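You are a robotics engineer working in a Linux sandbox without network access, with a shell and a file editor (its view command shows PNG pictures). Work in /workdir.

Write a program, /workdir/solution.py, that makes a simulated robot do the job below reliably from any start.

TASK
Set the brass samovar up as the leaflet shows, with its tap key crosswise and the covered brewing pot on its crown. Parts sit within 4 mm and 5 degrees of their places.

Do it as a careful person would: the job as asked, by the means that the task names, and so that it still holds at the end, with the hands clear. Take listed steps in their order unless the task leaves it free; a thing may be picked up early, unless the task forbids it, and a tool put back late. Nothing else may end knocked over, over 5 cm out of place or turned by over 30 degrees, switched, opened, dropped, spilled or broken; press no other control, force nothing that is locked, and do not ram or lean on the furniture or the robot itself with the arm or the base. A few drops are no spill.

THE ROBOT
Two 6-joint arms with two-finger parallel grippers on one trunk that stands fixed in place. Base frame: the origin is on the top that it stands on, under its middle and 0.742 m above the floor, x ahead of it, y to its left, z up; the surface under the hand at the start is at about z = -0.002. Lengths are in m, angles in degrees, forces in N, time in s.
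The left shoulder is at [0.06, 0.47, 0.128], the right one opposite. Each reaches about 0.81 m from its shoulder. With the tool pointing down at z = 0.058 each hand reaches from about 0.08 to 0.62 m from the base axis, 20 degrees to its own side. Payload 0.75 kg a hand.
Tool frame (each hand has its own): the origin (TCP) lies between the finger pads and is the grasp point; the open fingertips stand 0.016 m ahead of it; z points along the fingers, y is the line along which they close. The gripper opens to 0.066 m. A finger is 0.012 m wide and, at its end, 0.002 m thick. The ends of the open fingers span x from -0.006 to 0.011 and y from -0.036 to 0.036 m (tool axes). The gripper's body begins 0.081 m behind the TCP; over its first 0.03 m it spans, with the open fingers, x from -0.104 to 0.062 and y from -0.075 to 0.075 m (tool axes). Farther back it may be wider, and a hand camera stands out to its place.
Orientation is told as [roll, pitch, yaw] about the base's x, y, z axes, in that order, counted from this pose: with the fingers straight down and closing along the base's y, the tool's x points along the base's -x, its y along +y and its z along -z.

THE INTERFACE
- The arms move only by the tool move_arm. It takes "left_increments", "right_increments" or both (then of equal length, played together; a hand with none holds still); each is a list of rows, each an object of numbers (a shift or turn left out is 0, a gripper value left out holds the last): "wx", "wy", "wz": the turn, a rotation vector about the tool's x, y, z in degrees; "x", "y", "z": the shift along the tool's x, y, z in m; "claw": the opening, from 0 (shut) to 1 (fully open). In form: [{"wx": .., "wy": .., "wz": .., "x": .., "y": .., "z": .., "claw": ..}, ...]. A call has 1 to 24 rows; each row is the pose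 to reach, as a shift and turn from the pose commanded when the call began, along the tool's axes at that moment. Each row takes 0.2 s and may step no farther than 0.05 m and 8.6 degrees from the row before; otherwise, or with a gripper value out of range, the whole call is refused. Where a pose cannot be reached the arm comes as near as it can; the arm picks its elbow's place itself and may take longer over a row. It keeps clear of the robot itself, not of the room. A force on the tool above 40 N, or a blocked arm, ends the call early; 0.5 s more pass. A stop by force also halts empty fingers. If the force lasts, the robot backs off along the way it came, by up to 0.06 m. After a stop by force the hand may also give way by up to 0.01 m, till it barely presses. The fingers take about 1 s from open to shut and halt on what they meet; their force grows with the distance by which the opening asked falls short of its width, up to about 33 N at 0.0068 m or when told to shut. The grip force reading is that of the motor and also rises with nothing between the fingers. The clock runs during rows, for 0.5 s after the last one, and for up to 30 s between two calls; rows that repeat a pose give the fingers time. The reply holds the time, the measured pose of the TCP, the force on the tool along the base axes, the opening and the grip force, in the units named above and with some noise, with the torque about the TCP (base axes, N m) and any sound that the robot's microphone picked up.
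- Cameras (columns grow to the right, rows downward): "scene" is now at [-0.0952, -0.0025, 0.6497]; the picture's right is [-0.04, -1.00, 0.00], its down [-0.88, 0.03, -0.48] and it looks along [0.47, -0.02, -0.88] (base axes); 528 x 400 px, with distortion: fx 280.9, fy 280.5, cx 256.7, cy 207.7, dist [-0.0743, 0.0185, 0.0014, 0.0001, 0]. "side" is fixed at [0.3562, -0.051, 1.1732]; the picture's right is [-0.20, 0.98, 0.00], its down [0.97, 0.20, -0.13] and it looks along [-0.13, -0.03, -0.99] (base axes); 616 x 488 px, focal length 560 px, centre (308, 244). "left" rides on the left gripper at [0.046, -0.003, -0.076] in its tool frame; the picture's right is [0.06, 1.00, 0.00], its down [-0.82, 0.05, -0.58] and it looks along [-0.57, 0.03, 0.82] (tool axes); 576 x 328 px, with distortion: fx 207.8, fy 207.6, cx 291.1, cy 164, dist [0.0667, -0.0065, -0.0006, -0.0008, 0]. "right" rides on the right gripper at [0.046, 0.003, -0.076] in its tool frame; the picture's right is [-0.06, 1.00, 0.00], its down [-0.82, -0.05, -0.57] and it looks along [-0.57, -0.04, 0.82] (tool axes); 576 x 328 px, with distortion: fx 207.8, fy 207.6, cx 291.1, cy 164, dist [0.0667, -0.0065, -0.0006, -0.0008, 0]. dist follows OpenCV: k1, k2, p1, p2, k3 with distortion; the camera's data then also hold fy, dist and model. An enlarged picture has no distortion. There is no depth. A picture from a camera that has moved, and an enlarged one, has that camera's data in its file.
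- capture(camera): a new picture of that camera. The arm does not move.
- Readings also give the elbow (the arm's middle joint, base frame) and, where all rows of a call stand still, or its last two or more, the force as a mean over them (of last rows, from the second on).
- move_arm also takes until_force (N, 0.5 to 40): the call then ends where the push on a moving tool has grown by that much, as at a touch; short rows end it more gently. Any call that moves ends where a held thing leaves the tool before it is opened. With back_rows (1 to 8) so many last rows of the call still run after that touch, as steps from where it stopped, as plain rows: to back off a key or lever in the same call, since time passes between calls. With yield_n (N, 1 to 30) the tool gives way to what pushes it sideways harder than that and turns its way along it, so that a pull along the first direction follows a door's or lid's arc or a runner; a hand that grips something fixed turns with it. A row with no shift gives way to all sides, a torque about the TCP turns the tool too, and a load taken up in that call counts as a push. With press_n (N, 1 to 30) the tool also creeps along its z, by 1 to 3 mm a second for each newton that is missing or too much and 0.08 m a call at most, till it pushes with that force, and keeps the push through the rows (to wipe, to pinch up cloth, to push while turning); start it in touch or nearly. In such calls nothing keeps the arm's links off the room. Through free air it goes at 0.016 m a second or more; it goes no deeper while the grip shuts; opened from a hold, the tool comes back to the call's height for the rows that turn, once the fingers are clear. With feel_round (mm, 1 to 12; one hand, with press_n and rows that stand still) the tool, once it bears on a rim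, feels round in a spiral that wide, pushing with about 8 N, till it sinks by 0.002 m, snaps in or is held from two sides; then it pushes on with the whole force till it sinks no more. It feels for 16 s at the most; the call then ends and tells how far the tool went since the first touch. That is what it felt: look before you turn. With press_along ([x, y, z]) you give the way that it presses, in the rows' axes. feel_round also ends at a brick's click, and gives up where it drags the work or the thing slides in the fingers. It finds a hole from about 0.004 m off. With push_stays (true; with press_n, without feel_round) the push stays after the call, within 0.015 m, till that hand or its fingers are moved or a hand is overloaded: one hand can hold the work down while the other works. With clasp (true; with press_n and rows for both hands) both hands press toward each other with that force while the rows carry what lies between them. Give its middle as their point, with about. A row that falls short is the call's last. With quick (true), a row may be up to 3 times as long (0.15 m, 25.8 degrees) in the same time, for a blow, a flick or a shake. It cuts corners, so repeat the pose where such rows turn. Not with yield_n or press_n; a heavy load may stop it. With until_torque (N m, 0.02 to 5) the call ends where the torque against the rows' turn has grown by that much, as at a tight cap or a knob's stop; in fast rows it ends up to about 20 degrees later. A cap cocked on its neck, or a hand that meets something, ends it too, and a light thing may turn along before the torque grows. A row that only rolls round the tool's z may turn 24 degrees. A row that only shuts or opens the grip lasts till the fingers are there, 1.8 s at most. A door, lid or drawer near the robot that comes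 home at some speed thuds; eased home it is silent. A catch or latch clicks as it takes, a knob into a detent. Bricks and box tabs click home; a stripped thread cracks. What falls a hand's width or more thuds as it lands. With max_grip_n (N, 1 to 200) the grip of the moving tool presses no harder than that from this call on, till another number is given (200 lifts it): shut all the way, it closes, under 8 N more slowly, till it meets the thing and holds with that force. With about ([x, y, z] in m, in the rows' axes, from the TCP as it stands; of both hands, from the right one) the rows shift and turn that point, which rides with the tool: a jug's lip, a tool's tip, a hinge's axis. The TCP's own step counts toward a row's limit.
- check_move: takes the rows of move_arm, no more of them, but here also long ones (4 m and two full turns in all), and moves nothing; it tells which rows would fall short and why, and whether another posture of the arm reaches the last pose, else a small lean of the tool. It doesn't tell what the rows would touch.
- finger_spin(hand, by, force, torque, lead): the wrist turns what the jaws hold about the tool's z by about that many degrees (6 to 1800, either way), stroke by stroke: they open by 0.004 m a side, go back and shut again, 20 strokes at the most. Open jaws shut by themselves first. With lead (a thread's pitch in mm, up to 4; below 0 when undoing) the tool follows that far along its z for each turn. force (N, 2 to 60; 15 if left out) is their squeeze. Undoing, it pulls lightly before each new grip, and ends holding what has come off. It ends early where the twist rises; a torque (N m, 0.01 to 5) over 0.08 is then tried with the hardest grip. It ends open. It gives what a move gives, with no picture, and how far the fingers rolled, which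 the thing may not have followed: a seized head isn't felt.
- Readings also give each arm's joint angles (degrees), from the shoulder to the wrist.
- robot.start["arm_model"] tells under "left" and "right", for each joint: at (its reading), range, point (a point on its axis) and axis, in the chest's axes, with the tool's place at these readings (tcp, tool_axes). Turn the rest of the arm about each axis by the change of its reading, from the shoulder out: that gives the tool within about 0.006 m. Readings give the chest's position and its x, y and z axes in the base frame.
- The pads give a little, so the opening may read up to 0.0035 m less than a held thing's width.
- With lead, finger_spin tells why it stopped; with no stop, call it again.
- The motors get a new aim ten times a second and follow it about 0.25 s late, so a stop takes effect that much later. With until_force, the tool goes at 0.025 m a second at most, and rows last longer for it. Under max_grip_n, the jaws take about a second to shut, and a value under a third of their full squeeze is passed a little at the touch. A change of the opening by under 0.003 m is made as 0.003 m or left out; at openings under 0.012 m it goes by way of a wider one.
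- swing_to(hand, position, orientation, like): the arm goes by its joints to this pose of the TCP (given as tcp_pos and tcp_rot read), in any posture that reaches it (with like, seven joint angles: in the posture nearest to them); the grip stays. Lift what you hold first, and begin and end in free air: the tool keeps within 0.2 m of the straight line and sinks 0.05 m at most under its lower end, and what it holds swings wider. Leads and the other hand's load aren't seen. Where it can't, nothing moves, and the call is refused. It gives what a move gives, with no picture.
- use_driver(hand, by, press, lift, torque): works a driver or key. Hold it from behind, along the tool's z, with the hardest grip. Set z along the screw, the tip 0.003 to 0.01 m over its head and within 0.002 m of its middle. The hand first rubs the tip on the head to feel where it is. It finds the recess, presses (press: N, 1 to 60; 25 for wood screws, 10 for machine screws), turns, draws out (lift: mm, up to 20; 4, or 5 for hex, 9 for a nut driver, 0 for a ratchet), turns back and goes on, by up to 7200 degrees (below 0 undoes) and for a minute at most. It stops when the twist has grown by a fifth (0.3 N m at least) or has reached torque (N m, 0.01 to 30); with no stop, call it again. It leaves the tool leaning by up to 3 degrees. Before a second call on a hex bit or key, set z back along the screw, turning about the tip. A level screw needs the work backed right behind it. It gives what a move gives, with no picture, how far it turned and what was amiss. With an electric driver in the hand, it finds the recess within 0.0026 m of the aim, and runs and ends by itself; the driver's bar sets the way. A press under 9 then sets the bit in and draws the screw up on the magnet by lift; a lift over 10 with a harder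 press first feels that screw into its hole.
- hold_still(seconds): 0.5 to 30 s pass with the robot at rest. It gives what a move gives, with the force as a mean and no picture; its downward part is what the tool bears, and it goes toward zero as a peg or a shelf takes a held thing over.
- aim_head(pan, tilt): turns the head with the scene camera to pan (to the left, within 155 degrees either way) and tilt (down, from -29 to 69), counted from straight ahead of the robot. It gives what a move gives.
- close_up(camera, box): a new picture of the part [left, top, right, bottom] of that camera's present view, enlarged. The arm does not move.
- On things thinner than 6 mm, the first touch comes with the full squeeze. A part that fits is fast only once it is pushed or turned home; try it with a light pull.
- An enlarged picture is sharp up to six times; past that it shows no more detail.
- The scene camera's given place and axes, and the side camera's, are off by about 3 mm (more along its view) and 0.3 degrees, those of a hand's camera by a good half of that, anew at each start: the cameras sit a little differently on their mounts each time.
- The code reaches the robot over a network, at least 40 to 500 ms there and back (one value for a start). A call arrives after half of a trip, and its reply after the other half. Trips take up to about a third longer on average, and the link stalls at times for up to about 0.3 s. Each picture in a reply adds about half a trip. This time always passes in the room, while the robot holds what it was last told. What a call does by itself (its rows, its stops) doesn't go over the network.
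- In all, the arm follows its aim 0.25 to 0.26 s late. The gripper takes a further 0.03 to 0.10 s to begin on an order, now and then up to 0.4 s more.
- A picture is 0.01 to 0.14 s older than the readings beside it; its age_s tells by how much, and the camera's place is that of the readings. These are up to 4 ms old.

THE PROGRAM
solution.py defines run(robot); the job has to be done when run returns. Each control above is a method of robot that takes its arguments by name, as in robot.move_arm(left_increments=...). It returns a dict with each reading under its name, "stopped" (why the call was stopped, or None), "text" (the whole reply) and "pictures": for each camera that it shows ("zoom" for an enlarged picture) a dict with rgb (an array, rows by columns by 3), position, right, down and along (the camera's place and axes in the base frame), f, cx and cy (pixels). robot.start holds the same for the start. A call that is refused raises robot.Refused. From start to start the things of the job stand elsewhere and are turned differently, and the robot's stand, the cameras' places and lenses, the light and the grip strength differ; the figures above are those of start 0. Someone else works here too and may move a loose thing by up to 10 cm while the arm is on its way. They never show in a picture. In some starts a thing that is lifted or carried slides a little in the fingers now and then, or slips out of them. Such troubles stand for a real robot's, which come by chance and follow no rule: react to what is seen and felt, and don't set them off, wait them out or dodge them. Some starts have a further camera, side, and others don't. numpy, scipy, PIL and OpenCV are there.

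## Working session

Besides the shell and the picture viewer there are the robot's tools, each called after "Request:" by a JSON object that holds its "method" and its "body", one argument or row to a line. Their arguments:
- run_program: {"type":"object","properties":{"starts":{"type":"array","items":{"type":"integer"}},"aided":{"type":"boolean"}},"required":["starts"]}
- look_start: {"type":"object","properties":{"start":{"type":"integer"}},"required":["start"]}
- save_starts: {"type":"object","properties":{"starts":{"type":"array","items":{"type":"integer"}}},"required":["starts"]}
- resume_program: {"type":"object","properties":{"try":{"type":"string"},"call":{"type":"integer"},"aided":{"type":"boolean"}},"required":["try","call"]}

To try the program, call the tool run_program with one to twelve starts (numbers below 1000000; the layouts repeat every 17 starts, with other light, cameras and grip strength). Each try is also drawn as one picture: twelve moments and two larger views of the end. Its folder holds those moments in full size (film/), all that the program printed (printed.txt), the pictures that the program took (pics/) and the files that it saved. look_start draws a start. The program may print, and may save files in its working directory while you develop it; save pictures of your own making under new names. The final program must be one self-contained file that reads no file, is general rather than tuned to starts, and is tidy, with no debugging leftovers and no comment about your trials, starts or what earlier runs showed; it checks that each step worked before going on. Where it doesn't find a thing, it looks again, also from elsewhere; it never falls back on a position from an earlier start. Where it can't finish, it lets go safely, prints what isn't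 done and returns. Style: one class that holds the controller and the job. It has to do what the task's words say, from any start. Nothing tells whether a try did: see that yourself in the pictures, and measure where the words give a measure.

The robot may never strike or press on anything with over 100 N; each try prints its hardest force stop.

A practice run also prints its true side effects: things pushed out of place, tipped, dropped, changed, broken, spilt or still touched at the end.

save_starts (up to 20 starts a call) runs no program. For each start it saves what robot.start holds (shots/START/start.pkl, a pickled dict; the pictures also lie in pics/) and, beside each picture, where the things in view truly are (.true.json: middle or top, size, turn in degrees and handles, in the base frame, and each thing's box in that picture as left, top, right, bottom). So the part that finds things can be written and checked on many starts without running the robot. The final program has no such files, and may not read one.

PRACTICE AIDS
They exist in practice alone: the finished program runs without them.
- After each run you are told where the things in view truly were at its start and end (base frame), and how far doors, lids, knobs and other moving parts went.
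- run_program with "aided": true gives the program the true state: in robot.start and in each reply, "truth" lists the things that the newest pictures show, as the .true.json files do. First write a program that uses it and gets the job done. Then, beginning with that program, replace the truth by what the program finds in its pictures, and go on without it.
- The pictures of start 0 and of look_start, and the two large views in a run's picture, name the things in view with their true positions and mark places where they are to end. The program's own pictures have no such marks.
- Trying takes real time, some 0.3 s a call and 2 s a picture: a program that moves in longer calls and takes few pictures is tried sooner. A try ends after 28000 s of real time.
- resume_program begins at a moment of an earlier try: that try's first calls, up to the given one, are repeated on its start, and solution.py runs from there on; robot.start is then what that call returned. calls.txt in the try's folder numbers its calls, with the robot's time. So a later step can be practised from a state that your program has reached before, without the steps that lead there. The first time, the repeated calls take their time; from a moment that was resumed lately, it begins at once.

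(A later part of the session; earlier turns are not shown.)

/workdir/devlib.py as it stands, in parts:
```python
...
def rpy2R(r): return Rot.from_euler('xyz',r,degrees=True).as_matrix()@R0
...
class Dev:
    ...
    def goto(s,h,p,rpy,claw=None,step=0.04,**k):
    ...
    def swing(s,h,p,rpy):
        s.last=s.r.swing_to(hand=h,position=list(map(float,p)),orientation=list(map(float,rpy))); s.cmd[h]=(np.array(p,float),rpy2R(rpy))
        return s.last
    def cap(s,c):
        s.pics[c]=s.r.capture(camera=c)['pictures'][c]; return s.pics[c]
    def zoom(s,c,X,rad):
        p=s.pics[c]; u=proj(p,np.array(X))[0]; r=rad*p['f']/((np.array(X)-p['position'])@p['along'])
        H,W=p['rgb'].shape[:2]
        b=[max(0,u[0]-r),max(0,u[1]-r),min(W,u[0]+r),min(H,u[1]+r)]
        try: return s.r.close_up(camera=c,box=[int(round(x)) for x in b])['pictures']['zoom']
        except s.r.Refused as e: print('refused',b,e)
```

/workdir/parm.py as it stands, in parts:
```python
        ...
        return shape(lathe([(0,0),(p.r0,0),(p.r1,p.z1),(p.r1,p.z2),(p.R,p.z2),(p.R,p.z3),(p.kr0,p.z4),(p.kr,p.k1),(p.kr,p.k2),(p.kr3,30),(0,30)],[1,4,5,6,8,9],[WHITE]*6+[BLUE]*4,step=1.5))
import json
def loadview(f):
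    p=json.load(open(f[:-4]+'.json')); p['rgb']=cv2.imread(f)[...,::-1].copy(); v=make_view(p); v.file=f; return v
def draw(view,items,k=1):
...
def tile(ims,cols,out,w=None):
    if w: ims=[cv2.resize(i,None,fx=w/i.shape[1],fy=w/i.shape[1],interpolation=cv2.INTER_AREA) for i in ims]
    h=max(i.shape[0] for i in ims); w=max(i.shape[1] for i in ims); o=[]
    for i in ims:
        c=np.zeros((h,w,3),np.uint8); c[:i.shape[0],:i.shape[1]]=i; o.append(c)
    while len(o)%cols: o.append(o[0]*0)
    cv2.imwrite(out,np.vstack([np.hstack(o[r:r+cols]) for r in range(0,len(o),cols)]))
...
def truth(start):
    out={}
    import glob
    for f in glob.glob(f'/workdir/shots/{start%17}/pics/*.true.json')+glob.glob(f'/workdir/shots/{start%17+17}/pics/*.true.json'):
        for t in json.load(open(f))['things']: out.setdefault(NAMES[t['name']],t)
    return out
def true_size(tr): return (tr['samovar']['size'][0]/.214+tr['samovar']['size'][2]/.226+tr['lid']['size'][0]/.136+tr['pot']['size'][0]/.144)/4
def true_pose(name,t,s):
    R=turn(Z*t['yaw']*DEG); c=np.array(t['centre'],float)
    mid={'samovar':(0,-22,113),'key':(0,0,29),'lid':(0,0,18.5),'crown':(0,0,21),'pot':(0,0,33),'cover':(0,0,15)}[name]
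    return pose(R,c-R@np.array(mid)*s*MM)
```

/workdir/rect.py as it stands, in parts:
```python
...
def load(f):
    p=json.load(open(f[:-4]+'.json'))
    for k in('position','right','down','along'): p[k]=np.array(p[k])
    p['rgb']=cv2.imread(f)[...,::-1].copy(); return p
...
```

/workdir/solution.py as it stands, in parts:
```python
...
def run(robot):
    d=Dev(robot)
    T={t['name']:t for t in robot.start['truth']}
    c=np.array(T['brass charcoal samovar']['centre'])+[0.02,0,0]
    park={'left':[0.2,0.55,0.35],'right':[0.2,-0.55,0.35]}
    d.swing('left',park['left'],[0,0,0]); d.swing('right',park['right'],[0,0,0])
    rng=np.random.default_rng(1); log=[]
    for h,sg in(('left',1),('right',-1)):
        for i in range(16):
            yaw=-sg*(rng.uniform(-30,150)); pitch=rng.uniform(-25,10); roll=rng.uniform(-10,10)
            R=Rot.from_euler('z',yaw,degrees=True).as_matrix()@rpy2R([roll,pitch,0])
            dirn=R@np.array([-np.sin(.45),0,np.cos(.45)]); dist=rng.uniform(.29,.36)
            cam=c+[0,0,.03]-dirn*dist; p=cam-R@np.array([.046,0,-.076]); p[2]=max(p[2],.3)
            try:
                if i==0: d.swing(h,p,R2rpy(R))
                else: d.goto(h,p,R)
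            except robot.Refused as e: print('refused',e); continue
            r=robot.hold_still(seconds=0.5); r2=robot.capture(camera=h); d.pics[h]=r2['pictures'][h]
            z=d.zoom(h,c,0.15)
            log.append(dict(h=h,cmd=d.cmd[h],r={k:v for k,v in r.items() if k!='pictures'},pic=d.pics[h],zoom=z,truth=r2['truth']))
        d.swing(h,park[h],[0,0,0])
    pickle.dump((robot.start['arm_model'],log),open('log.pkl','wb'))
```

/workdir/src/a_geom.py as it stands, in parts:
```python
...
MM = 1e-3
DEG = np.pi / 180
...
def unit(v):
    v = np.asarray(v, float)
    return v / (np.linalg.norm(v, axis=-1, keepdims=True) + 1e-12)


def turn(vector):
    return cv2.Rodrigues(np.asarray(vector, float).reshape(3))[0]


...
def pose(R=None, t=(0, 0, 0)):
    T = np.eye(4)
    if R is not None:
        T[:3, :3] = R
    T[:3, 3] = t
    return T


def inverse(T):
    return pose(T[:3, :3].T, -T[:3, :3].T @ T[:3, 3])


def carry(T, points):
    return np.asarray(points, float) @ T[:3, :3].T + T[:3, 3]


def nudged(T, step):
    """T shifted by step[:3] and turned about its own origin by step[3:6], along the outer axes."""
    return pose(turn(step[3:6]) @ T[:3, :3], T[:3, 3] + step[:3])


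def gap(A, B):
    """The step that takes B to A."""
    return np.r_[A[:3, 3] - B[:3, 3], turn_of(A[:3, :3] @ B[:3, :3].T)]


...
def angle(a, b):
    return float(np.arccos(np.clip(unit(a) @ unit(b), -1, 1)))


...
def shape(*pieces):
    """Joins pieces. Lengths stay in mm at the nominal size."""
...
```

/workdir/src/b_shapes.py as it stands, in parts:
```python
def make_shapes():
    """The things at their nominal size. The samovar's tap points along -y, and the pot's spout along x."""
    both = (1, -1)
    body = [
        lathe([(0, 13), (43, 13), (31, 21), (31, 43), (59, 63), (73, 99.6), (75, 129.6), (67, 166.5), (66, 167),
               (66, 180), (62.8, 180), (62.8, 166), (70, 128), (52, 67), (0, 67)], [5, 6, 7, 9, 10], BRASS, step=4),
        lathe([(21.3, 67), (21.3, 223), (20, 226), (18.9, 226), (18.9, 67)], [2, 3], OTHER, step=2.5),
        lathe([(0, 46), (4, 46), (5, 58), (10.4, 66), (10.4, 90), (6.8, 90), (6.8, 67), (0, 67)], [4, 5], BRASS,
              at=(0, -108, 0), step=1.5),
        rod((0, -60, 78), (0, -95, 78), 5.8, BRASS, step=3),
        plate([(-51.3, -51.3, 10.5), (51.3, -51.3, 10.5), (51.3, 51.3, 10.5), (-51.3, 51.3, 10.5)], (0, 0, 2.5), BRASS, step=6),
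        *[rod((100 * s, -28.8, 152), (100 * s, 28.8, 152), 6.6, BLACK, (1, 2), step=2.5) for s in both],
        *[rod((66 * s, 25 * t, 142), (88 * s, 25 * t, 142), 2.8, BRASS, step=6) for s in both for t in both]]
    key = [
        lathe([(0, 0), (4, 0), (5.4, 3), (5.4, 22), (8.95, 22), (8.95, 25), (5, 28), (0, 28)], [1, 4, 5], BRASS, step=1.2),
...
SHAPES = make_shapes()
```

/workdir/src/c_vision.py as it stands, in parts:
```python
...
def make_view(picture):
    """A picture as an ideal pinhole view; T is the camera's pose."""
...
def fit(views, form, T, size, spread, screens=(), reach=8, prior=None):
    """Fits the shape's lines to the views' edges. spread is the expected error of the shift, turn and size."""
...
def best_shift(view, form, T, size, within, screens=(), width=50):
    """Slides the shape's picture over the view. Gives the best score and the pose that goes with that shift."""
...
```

```bash
cd /workdir && sed -i 's/(20, 226), (18.9, 226), (18.9, 67)/(19.8, 226.2), (18.5, 226.2), (18.5, 67)/' src/b_shapes.py && cat > lib.py <<'E'
import glob as _g
for _f in sorted(_g.glob('/workdir/src/[a-e]_*.py')): exec(compile(open(_f).read(),_f,'exec'))
_s=open('/workdir/parm.py').read(); exec(_s[_s.index('import json'):])
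import pickle,glob,sys,time
np.set_printoptions(precision=2,suppress=True,linewidth=200)
E
cat > t2.py <<'E'
from lib import *
form=SHAPES['samovar']; out={}
for run in sorted(glob.glob('runs/006_*')):
    st=int(run.split('start')[1]); tr=truth(st); s=true_size(tr)
    am,log=pickle.load(open(run+'/log.pkl','rb')); ims=[]; res=[]
    for L in log:
        t=[x for x in L['truth'] if 'charcoal' in x['name']]
        if not t or L['zoom'] is None: continue
        T0=true_pose('samovar',t[0],s); v=make_view(L['pic']); z=make_view(L['zoom'])
        best=[]
        mid=carry(T0,form.middle*s*MM)
        for a in(-4,0,4):
            for k in (.96,1,1.04):
                Rr=turn(unit(mid-v.T[:3,3])*a*DEG); D=pose(Rr,mid-Rr@mid+(k-1)*(mid-v.T[:3,3]))
                sc,T=best_shift(v,form,D@T0,s,.05,width=60); best.append((sc,T))
        best.sort(key=lambda x:-x[0]); rs=[]
        for sc,T in best[:3]:
            sp=[.02,.02,.02,.1,.1,.1,1e-6]
            r=fit([v],form,T,s,sp,reach=6); r=fit([v,z],form,r.T,s,sp,reach=5); rs.append(r)
        r=max(rs,key=lambda r:r.match)
        Tc=T0@inverse(r.T)@v.T  # true camera
        L['r']['truth']=None
        res.append(dict(h=L['h'],q=np.array(L['r'][L['h']+'_joint angles']),Tc=Tc,Tr=v.T,match=r.match,cmd=L['cmd'],r=L['r'],info=r.information))
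        ims.append(draw(z,[(form,r.T,s)]))
        Tt=pose(Rotation.from_euler('xyz',L['r'][L['h']+'_tcp_rot'],degrees=True).as_matrix()@np.diag([-1,1,-1]),L['r'][L['h']+'_tcp_pos'])
        Ttrue=Tc@inverse(v.T)@Tt; g=gap(Ttrue,Tt); gc=gap(Tt,pose(L['cmd'][1],L['cmd'][0]))
        if st==2: print(L['h'][0],res[-1]['q'][[0,1,3,4,5,6]].round(0),'%.2f'%r.match,'tcp err',(g[:3]*1e3).round(1),'rot',(g[3:]/DEG).round(1),'tool',(Tt[:3,:3].T@g[3:]/DEG).round(1),'lag',(gc[:3]*1e3).round(0))
    out[st]=(am,res)
    if st==2: tile(ims[:12],4,'tmp/a.png',w=450)
pickle.dump(out,open('cal.pkl','wb'))
E
time python3 t2.py
```

```text
l [ 73.  35.  20. -13. 124.  44.] 0.60 tcp err [-0.6  4.8  1.2] rot [-1.6  1.9 -2.8] tool [2.6 0.8 2.5] lag [-1. 67. -7.]
l [ 57. -12.  93.  -0.  75.  -7.] 0.67 tcp err [-4.9  0.9  1. ] rot [-2.   1.1 -1. ] tool [ 2.1 -1.4  0.1] lag [-11.  66.  -8.]
l [ 59.  32.  19.   4. 126.  29.] 0.62 tcp err [2.  1.8 3.3] rot [-1.8  2.  -2.6] tool [2.6 0.9 2.5] lag [ -5.  88. -16.]
l [ 74.  18.  54. -11.  97.  74.] 0.62 tcp err [-2.   0.7  0.3] rot [-0.7  1.8 -1.4] tool [0.9 2.  1. ] lag [ -8.  86. -24.]
l [ 34.  18.  48.  16. 107. -69.] 0.68 tcp err [-2.1  3.2  4.3] rot [-3.   0.7 -1.9] tool [ 0.3 -3.2  1.8] lag [ -3.  81. -18.]
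l [ 40.  36.  16.  12. 122. -76.] 0.69 tcp err [-3.3  3.8  4. ] rot [-2.5  0.8 -2.1] tool [-0.3 -2.7  2. ] lag [-17. 152. -11.]
l [ 40.  36.  14.  12. 124. -67.] 0.70 tcp err [-2.   3.6  4.1] rot [-2.5  0.9 -2.3] tool [ 0.2 -2.7  2.2] lag [ 97. 205. -11.]
l [ 40.  37.  15.  11. 122. -68.] 0.70 tcp err [-2.4  3.6  3.9] rot [-2.5  0.9 -2.1] tool [ 0.1 -2.7  2. ] lag [ 72. 103. -62.]
l [62. 15. 61.  5. 92. 53.] 0.65 tcp err [-1.4  0.8  2.6] rot [-1.9  1.6 -1.4] tool [2.2 1.5 0.9] lag [  3. 153. -32.]
l [ 46.  35.  24.   7. 116. -69.] 0.65 tcp err [-2.8  2.8  3.7] rot [-2.4  1.4 -1.8] tool [ 0.3 -2.9  1.7] lag [ 44.  94. -48.]
l [ 45.  40.  15.   9. 120. -72.] 0.64 tcp err [-2.5  3.3  4.4] rot [-2.4  1.1 -1.9] tool [-0.  -2.8  1.7] lag [-28.  50. -57.]
l [ 50.  40.  13.   6. 120. -44.] 0.70 tcp err [-1.3  1.3  4.1] rot [-2.2  1.3 -2.3] tool [ 1.3 -2.4  2.1] lag [ 99. 162. -76.]
l [ 50.  40.  13.   6. 121. -44.] 0.72 tcp err [-1.4  1.8  3.9] rot [-2.3  1.2 -2.2] tool [ 1.2 -2.5  2. ] lag [ 82. 114. -31.]
l [ 50.  41.  13.   6. 120. -47.] 0.71 tcp err [-1.6  1.7  4. ] rot [-2.2  1.1 -2.2] tool [ 1.  -2.5  2.1] lag [ -5.  62. -59.]
l [ 82.  38.  22. -17. 110.  80.] 0.67 tcp err [0.  2.2 0.1] rot [-0.6  1.8 -2.1] tool [0.9 2.1 1.6] lag [ 14. -22. -14.]
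r [ 29.  17.  51.  16. 107. -85.] 0.78 tcp err [ 3.3 -1.4  1.8] rot [ 0.2  0.3 -0.8] tool [ 0.  -0.3  0.8] lag [ 1. -2. -8.]
r [ 49.  30.  21.  -8. 126. -73.] 0.84 tcp err [ 2.3 -1.3  2.6] rot [ 0.6 -0.1 -0.7] tool [ 0.3 -0.4  0.8] lag [ 10. -13. -13.]
r [ 39.  38.  15.   8. 126. -82.] 0.85 tcp err [3.2 0.  2.4] rot [ 0.2  0.2 -0.7] tool [ 0.  -0.2  0.7] lag [-20.  -4.   2.]
r [ 39.  38.  15.   8. 126. -81.] 0.83 tcp err [ 3.1 -0.3  2. ] rot [ 0.2  0.2 -0.7] tool [ 0.  -0.3  0.7] lag [ 30. -11. -82.]
r [ 25.  23.  68.  30.  94. -99.] 0.72 tcp err [ 3.2 -1.   0.5] rot [-0.   0.4 -0.6] tool [ 0.1 -0.2  0.7] lag [ 62.  17. -98.]
r [  26.   51.   16.   34.  120. -104.] 0.72 tcp err [ 2.5 -0.7  0.7] rot [-0.   0.4 -1.2] tool [ 0.4 -0.2  1.1] lag [ 23.  33. -83.]
r [ 40. -14. 112.  21.  62. -27.] 0.79 tcp err [ 0.6 -3.4  1.1] rot [ 0.3  0.1 -0.7] tool [ 0.1 -0.3  0.7] lag [ 24. -40. -93.]
r [ 45. -31. 131.  17.  46. -25.] 0.78 tcp err [ 0.6 -3.6  1.1] rot [ 0.4  0.3 -0.6] tool [-0.  -0.3  0.7] lag [ 32. -56. -98.]
r [64.  0. 78.  2. 90. 53.] 0.75 tcp err [-1.2 -2.4  2.6] rot [ 0.1  0.1 -0.8] tool [-0.1 -0.   0.8] lag [-22. -74. -69.]
r [ 27.  15.  69.  23.  96. -83.] 0.79 tcp err [ 3.  -1.3  0.6] rot [ 0.1  0.4 -0.8] tool [-0.  -0.3  0.8] lag [ 28.   2. -94.]
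r [  29.   24.   61.   24.   94. -108.] 0.73 tcp err [ 3.  -0.5  1.1] rot [ 0.1  0.3 -0.8] tool [ 0.2 -0.2  0.8] lag [ 19.  16. -85.]
r [  32.   48.   17.   28.  115. -126.] 0.70 tcp err [3.9 1.5 2.6] rot [-0.1  0.6 -0.3] tool [-0.1 -0.5  0.5] lag [  1.  29. -73.]
r [50.  1. 86. 13. 85. 12.] 0.77 tcp err [ 0.  -2.9  1.9] rot [ 0.   0.1 -0.7] tool [-0.  -0.1  0.7] lag [ -3. -39. -80.]
r [ 43. -14. 107.  16.  70. -18.] 0.77 tcp err [ 0.8 -3.7  1.1] rot [ 0.3  0.  -0.6] tool [ 0.  -0.3  0.6] lag [ 14. -41. -91.]
r [ 42.  13.  66.   9.  99. -52.] 0.76 tcp err [ 2.4 -2.3  1.9] rot [ 0.3  0.1 -0.7] tool [ 0.  -0.4  0.7] lag [  1. -18. -82.]
r [ 51. -16. 112.   6.  61. -20.] 0.77 tcp err [ 0.7 -3.4  1.6] rot [ 0.5 -0.  -0.6] tool [ 0.1 -0.4  0.7] lag [ 14. -40. -90.]
real	0m57.399s
user	0m56.580s
sys	0m0.444s
```

View /workdir/tmp/a.png

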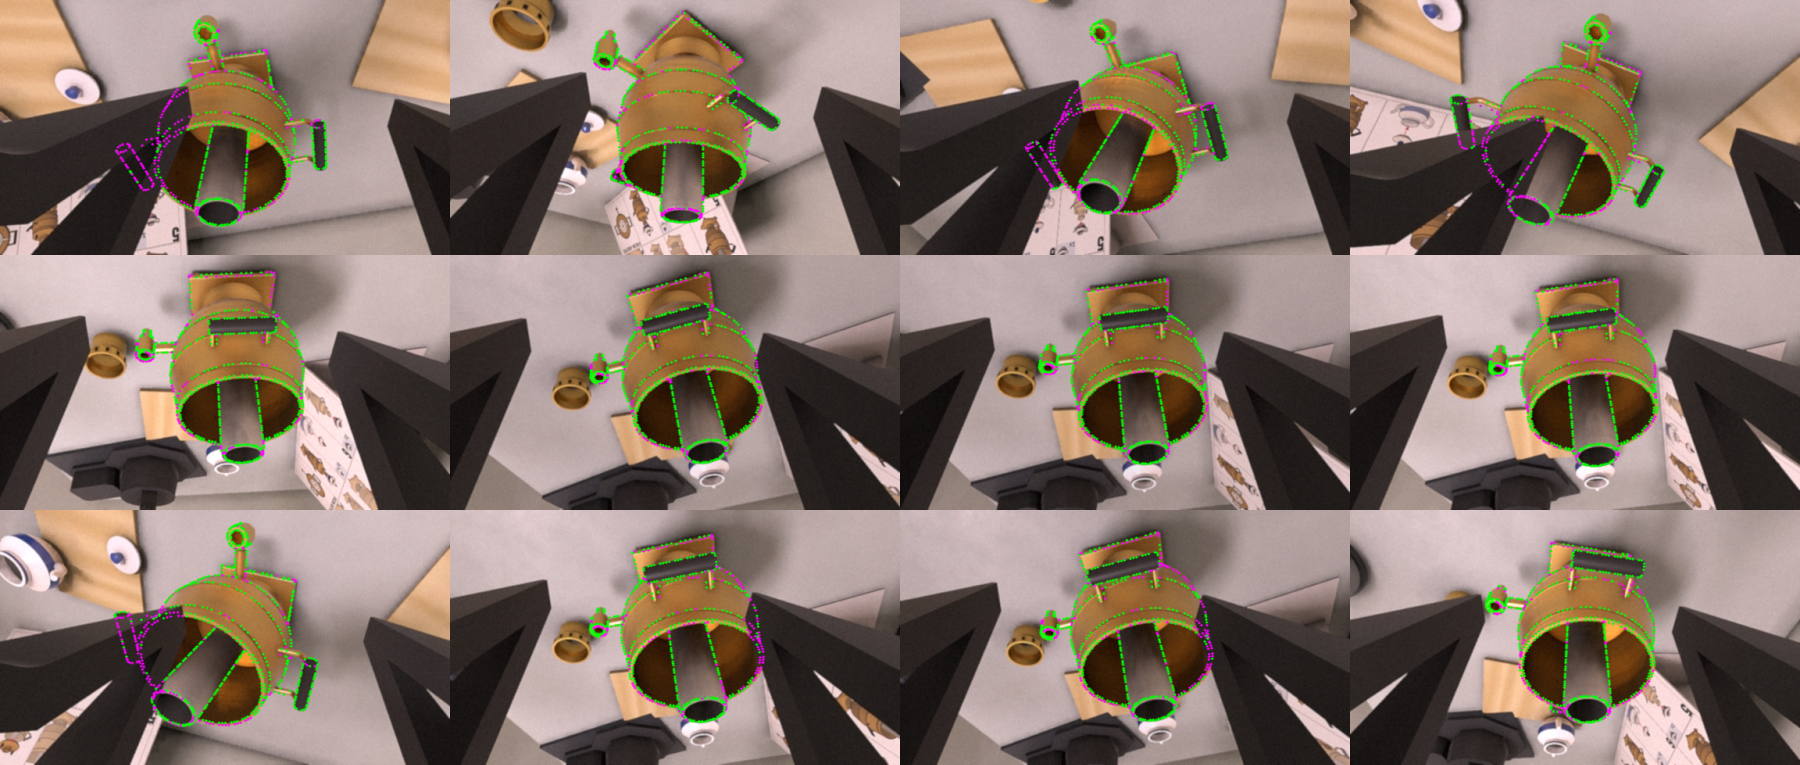

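```bash
cd /workdir
cat > t3.py <<'E'
from lib import *
from scipy.optimize import least_squares
out=pickle.load(open('cal.pkl','rb'))
def Rz(a): return turn(Z*a)
def Ry(a): return turn(Y*a)
def fk(a,sg):
    p=np.array([.06,-.47*sg,.128]); R1=Rz(a[0]); R2=R1@Ry(a[1]); e=p+R2@[.05955,0,.3]; R3=R2@Ry(a[2]); w=e+R3@[0,0,.3]
    R4=R3@Rz(a[3]); R5=R4@Ry(a[4]); R6=R5@Rz(a[5]); t=w+R6@[0,0,.1998]
    axes=[Z,R1[:,1],R2[:,1],R3[:,2],R4[:,1],R5[:,2]]; pts=[p,p,e,w,w,w]
    ms=[(.8,(p+e)/2,1),(.8,(e+w)/2,2),(.9,w+R6@[-.01,0,.085],5)]
    tau=np.array([sum(np.cross(c-pts[j],-Z*9.8*m)@axes[j] for m,c,l in ms if l>=j) for j in range(6)])
    return pose(R6,t),tau
for st,(am,res) in out.items():
  for h,sg in(('left',-1),('right',1)):
    rs=[r for r in res if r['h']==h and r['match']>.5]
    A=[r['q'][[0,1,3,4,5,6]]*DEG*[sg,1,1,sg,1,sg] for r in rs]
    Tt=[pose(Rotation.from_euler('xyz',r['r'][h+'_tcp_rot'],degrees=True).as_matrix()@np.diag([-1,1,-1]),r['r'][h+'_tcp_pos']) for r in rs]
    e=np.array([gap(fk(a,sg)[0],T) for a,T in zip(A,Tt)])
    M=inverse(Tt[0])@rs[0]['Tr']
    print(st,h,len(rs),'fk err',abs(e).max(0)*[1e3,1e3,1e3,57,57,57],'mount',M[:3,3]*1e3)
    for mode in (0,1):
        def f(x):
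            o=[]
            for a,r in zip(A,rs):
                T0,tau=fk(a,sg); T1=fk(a+x[:6]+mode*x[16:22]*tau,sg)[0]@inverse(T0)@r['Tr']@nudged(np.eye(4),x[6:12])
                T1=pose(Rz(x[15]),x[12:15]+[.3,0,0]-Rz(x[15])@[.3,0,0])@T1
                P=pose(None,[0,0,.25]); o.append(gap(r['Tc']@P,T1@P)/[.0004,.0004,.0004,.002,.002,.002])
            return np.r_[np.ravel(o),x[:6]/.04,x[6:9]/.0015,x[9:12]/.003,x[12:15]/.001,x[15]/.006,x[16:22]/.02]
        s=least_squares(f,np.zeros(22),loss='soft_l1'); x=s.x; rr=s.fun[:6*len(A)].reshape(-1,6)*[.4,.4,.4,.115,.115,.115]
        print('   off',x[:6]/DEG,'cam',x[6:9]*1e3,x[9:12]/DEG,'k',x[16:22]/DEG if mode else '','rms',rr.std(0))
E
python3 t3.py
```

```text
13 left 15 fk err [0.53 0.55 0.68 0.13 0.1  0.09] mount [ 46.89  -3.48 -75.95]
   off [-0.31  0.15  0.27 -0.37 -1.22  3.57] cam [ 1.    1.67 -4.19] [-0.09  0.11  0.07] k  rms [0.34 0.52 1.16 0.27 0.27 0.18]
   off [-0.27 -0.9  -0.36 -0.38 -1.03  3.42] cam [ 0.44  1.05 -3.64] [-0.09  0.12  0.08] k [ 0.    0.1   0.26  0.4  -0.98  0.4 ] rms [0.31 0.44 0.96 0.22 0.28 0.18]
13 right 16 fk err [0.69 0.41 0.94 0.16 0.16 0.16] mount [ 46.19   2.83 -75.77]
   off [ 1.24  0.31  0.14 -3.12 -0.92  0.45] cam [ 0.41  0.21 -1.05] [ 0.12 -0.01 -0.01] k  rms [0.38 0.24 0.32 0.08 0.13 0.14]
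   off [ 1.14 -0.04  0.55 -3.01 -0.87  0.42] cam [ 0.69  0.09 -0.76] [ 0.12 -0.06 -0.05] k [ 0.    0.02 -0.06  0.27  0.12  0.11] rms [0.34 0.26 0.34 0.07 0.12 0.13]
16 left 15 fk err [0.48 0.54 0.77 0.09 0.11 0.12] mount [ 46.8   -3.5  -76.01]
   off [ 0.45  0.69 -0.67  0.81  2.6   0.1 ] cam [0.7  0.79 0.77] [-0.13  0.01  0.  ] k  rms [0.88 0.95 0.92 0.06 0.07 0.12]
   off [ 0.44  0.75 -0.71  0.82  2.54  0.23] cam [0.99 0.62 0.98] [-0.13 -0.01 -0.02] k [-0.    0.   -0.05 -0.18  1.2  -0.26] rms [0.87 0.79 0.84 0.1  0.06 0.14]
16 right 16 fk err [0.51 0.5  0.69 0.16 0.1  0.18] mount [ 46.11   2.95 -75.81]
   off [ 1.22  0.3  -0.2  -2.36 -1.01 -1.65] cam [-1.38 -1.76  4.4 ] [-0.24 -0.12 -0.07] k  rms [0.39 0.4  0.45 0.22 0.26 0.16]
   off [ 1.12 -0.13 -0.33 -2.33 -0.86 -1.73] cam [-1.12 -1.25  3.6 ] [-0.14 -0.18 -0.1 ] k [-0.    0.04  0.08 -0.29 -0.53 -0.07] rms [0.26 0.39 0.5  0.2  0.24 0.13]
2 left 15 fk err [0.6  0.42 0.64 0.17 0.12 0.13] mount [ 46.76  -3.28 -75.85]
   off [ 1.04 -0.51  0.44 -2.91 -0.52  1.69] cam [-0.78  0.51 -0.35] [-0.28 -0.04 -0.01] k  rms [0.41 0.8  0.41 0.17 0.22 0.2 ]
   off [ 1.01 -0.42  0.22 -2.9  -0.48  1.72] cam [-0.74  0.89 -0.64] [-0.28 -0.03 -0.  ] k [-0.   -0.01  0.09  0.05 -0.95 -0.21] rms [0.39 0.76 0.36 0.17 0.21 0.2 ]
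2 right 16 fk err [0.49 0.48 0.54 0.09 0.12 0.15] mount [ 46.19   2.99 -75.94]
   off [ 0.07  0.01  0.03 -0.03 -0.14  0.9 ] cam [-1.66 -0.91 -2.79] [-0.27 -0.04 -0.01] k  rms [0.13 0.21 0.36 0.06 0.11 0.17]
   off [-0.01 -0.3   0.03  0.06 -0.1   0.88] cam [-1.44 -1.02 -2.3 ] [-0.24 -0.07 -0.03] k [-0.    0.03  0.03  0.25  0.08 -0.1 ] rms [0.13 0.2  0.37 0.07 0.1  0.16]
```

```bash
cd /workdir && cat > src/d_arm.py <<'E'


# ---------------------------------------------------------------- arms

TOOL_DOWN = np.diag([-1.0, 1, -1])
CAMERA_TILT = 35 * DEG


def about(axis, angles):
    """Turns about the y (1) or z (2) axis for an array of angles."""
    i, j = (2, 0) if axis == 1 else (0, 1)
    R = np.zeros(np.shape(angles) + (3, 3))
    R[..., axis, axis] = 1
    R[..., i, i] = R[..., j, j] = np.cos(angles)
    R[..., j, i] = np.sin(angles)
    R[..., i, j] = -np.sin(angles)
    return R


def make_arm(hand, start):
    """The arm's measures. Its six joint angles q are counted so that both arms follow the same formulas."""
    model, moving = start["arm_model"][hand], [0, 1, 3, 4, 5, 6]
    points = np.array(model["point"])
    sign = np.sign(model["axis"][0][2]) ** np.array([1, 0, 0, 1, 0, 1])
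    limits = np.sort(np.array(model["range"])[moving] * sign[:, None], axis=1) * DEG
    upper = points[3] - points[1]
    return SimpleNamespace(
        hand=hand, moving=moving, sign=sign, low=limits[:, 0], high=limits[:, 1],
        shoulder=points[1] + np.round(start["chest position"], 3), upper=np.linalg.norm(upper),
        crook=angle(upper, Z) - model["at"][1] * DEG, fore=np.linalg.norm(points[5] - points[3]),
        tool=np.linalg.norm(model["tcp"] - points[5]))


def chain(arm, q):
    """The elbow, the wrist and the tool's pose for joint angles q (one row or many)."""
    q = np.asarray(q, float)
    waist = about(2, q[..., 0])
    elbow = arm.shoulder + arm.upper * (waist @ about(1, q[..., 1] + arm.crook))[..., 2]
    fore = waist @ about(1, q[..., 1] + q[..., 2])
    wrist = elbow + arm.fore * fore[..., 2]
    T = np.zeros(q.shape[:-1] + (4, 4))
    T[..., :3, :3] = fore @ about(2, q[..., 3]) @ about(1, q[..., 4]) @ about(2, q[..., 5])
    T[..., :3, 3], T[..., 3, 3] = wrist + arm.tool * T[..., :3, 2], 1
    return elbow, wrist, T


def tool_pose(arm, q):
    return chain(arm, q)[2]


def joints_for(arm, T):
    """Joint angles for the tool poses T with the elbow up and the wrist bent down; NaN where out of reach."""
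    v = T[..., :3, 3] - arm.tool * T[..., :3, 2] - arm.shoulder
    out, length = np.hypot(v[..., 0], v[..., 1]), np.linalg.norm(v, axis=-1)
    with np.errstate(invalid="ignore"):
        at_shoulder = np.arccos((arm.upper ** 2 + length ** 2 - arm.fore ** 2) / (2 * arm.upper * length))
        at_wrist = np.arccos((arm.fore ** 2 + length ** 2 - arm.upper ** 2) / (2 * arm.fore * length))
    waist, lean = np.arctan2(v[..., 1], v[..., 0]), np.arctan2(out, v[..., 2])
    shoulder, fore = lean - at_shoulder - arm.crook, lean + at_wrist
    W = np.swapaxes(about(2, waist) @ about(1, fore), -1, -2) @ T[..., :3, :3]
    return np.stack([waist, shoulder, fore - shoulder, np.arctan2(W[..., 1, 2], W[..., 0, 2]),
                     np.arccos(np.clip(W[..., 2, 2], -1, 1)), np.arctan2(W[..., 2, 1], -W[..., 2, 0])], axis=-1)
E
cat > exp4.py <<'E'
import pickle
def run(robot):
    d=Dev(robot); log=[]
    d.swing('right',[0.2,-0.55,0.35],[0,0,0])
    d.cap('side'); cam=d.pics['side']['position']
    p=np.array([0.2,0.3,0.25]); v=p-cam; v/=np.linalg.norm(v)
    zt=np.array([0,0,-1.])-v*(-v[2]); zt/=np.linalg.norm(zt)
    pics=[]
    R=np.c_[-v,np.cross(zt,-v),zt]
    for k,Rk in enumerate([R,R@Rot.from_euler('z',90,degrees=True).as_matrix()]):
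        d.goto('left',p,Rk)
        for claw in (1,0):
            d.goto('left',p,Rk,claw=claw); r=d.goto('left',p,Rk,claw=claw)
            pics.append((r['left_tcp_pos'],r['left_tcp_rot'],r['left_grip_width'],d.zoom('side',p-0.1*zt,0.14),d.zoom('side',p-0.03*zt,0.06)))
    fing=[]
    d.goto('left',[0.3,0.5,0.2],[0,-10,0])
    for claw in(1,.75,.5,.25,0,1):
        d.goto('left',[0.3,0.5,0.2],[0,-10,0],claw=claw); r=robot.hold_still(seconds=1)
        pc=d.cap('left'); z=robot.close_up(camera='left',box=[180,80,400,205])['pictures']['zoom']
        fing.append((claw,r['left_grip_width'],r['left_tcp_pos'],r['left_tcp_rot'],pc,z))
    p=np.array([0.33,-0.07,0.33]); R=Rot.from_euler('z',55,degrees=True).as_matrix()@rpy2R([0,-50,0])
    d.goto('left',[0.2,0.55,0.3],[0,0,0])
    d.goto('right',[0.25,-0.3,0.36],R); 
    def go(p,R,**k):
        r=d.goto('right',p,R,**k); log.append((p.copy(),R,r['right_joint angles'],r['right_tcp_pos'],r['right_tcp_rot'],r['right_contact_force'],r['clock']))
    go(p,R); go(p,R); go(p,R)
    for ax in range(3):
        for s in [.002]*5+[-.002]*8+[.003]:
            p=p+np.eye(3)[ax]*s; go(p,R)
    for ax in range(3):
        for s in [1]*3+[-1]*5+[2]:
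            R=R@Rot.from_rotvec(np.eye(3)[ax]*s,degrees=True).as_matrix(); go(p,R)
    pickle.dump((robot.start,pics,fing,log),open('log.pkl','wb'))
E
cat devlib.py exp4.py > solution.py
```

```text
(no output)
```

Request:
{"method": "run_program", "body": {
  "starts": [21]
}}

```text
start 21: the program ran to its end; ended at 97 s after 119 calls; force stops 0; side effects: none; picture: runs/007_start21/film.png
truly, at the start (base frame, m): brass charcoal samovar middle [0.329, -0.065, 0.101], turned -53.0 degrees; brass tap key middle [0.196, 0.235, 0.028], turned -119.0 degrees; samovar ring lid middle [0.401, 0.195, 0.014], turned -7.0 degrees; samovar crown middle [0.149, -0.248, 0.011], turned -121.0 degrees; small brewing pot middle [0.346, -0.491, 0.023], turned -158.0 degrees; brewing pot cover middle [0.354, -0.325, 0.015], turned 29.0 degrees; teapot board middle [0.408, -0.308, -0.004], turned -73.0 degrees; samovar lid board middle [0.256, 0.248, 0.007], turned -81.0 degrees; samovar leaflet middle [0.651, -0.277, 0.124], turned -79.0 degrees
truly, at the end (base frame, m): brass charcoal samovar middle [0.329, -0.065, 0.101], turned -53.0 degrees; brass tap key middle [0.196, 0.235, 0.028], turned -119.0 degrees; samovar ring lid middle [0.401, 0.195, 0.014], turned -7.0 degrees; samovar crown middle [0.149, -0.248, 0.011], turned -121.0 degrees; small brewing pot middle [0.346, -0.491, 0.023], turned -158.0 degrees; brewing pot cover middle [0.354, -0.325, 0.015], turned 29.0 degrees; teapot board middle [0.408, -0.308, -0.004], turned -73.0 degrees; samovar lid board middle [0.256, 0.248, 0.007], turned -81.0 degrees; samovar leaflet middle [0.651, -0.277, 0.124], turned -79.0 degrees
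```

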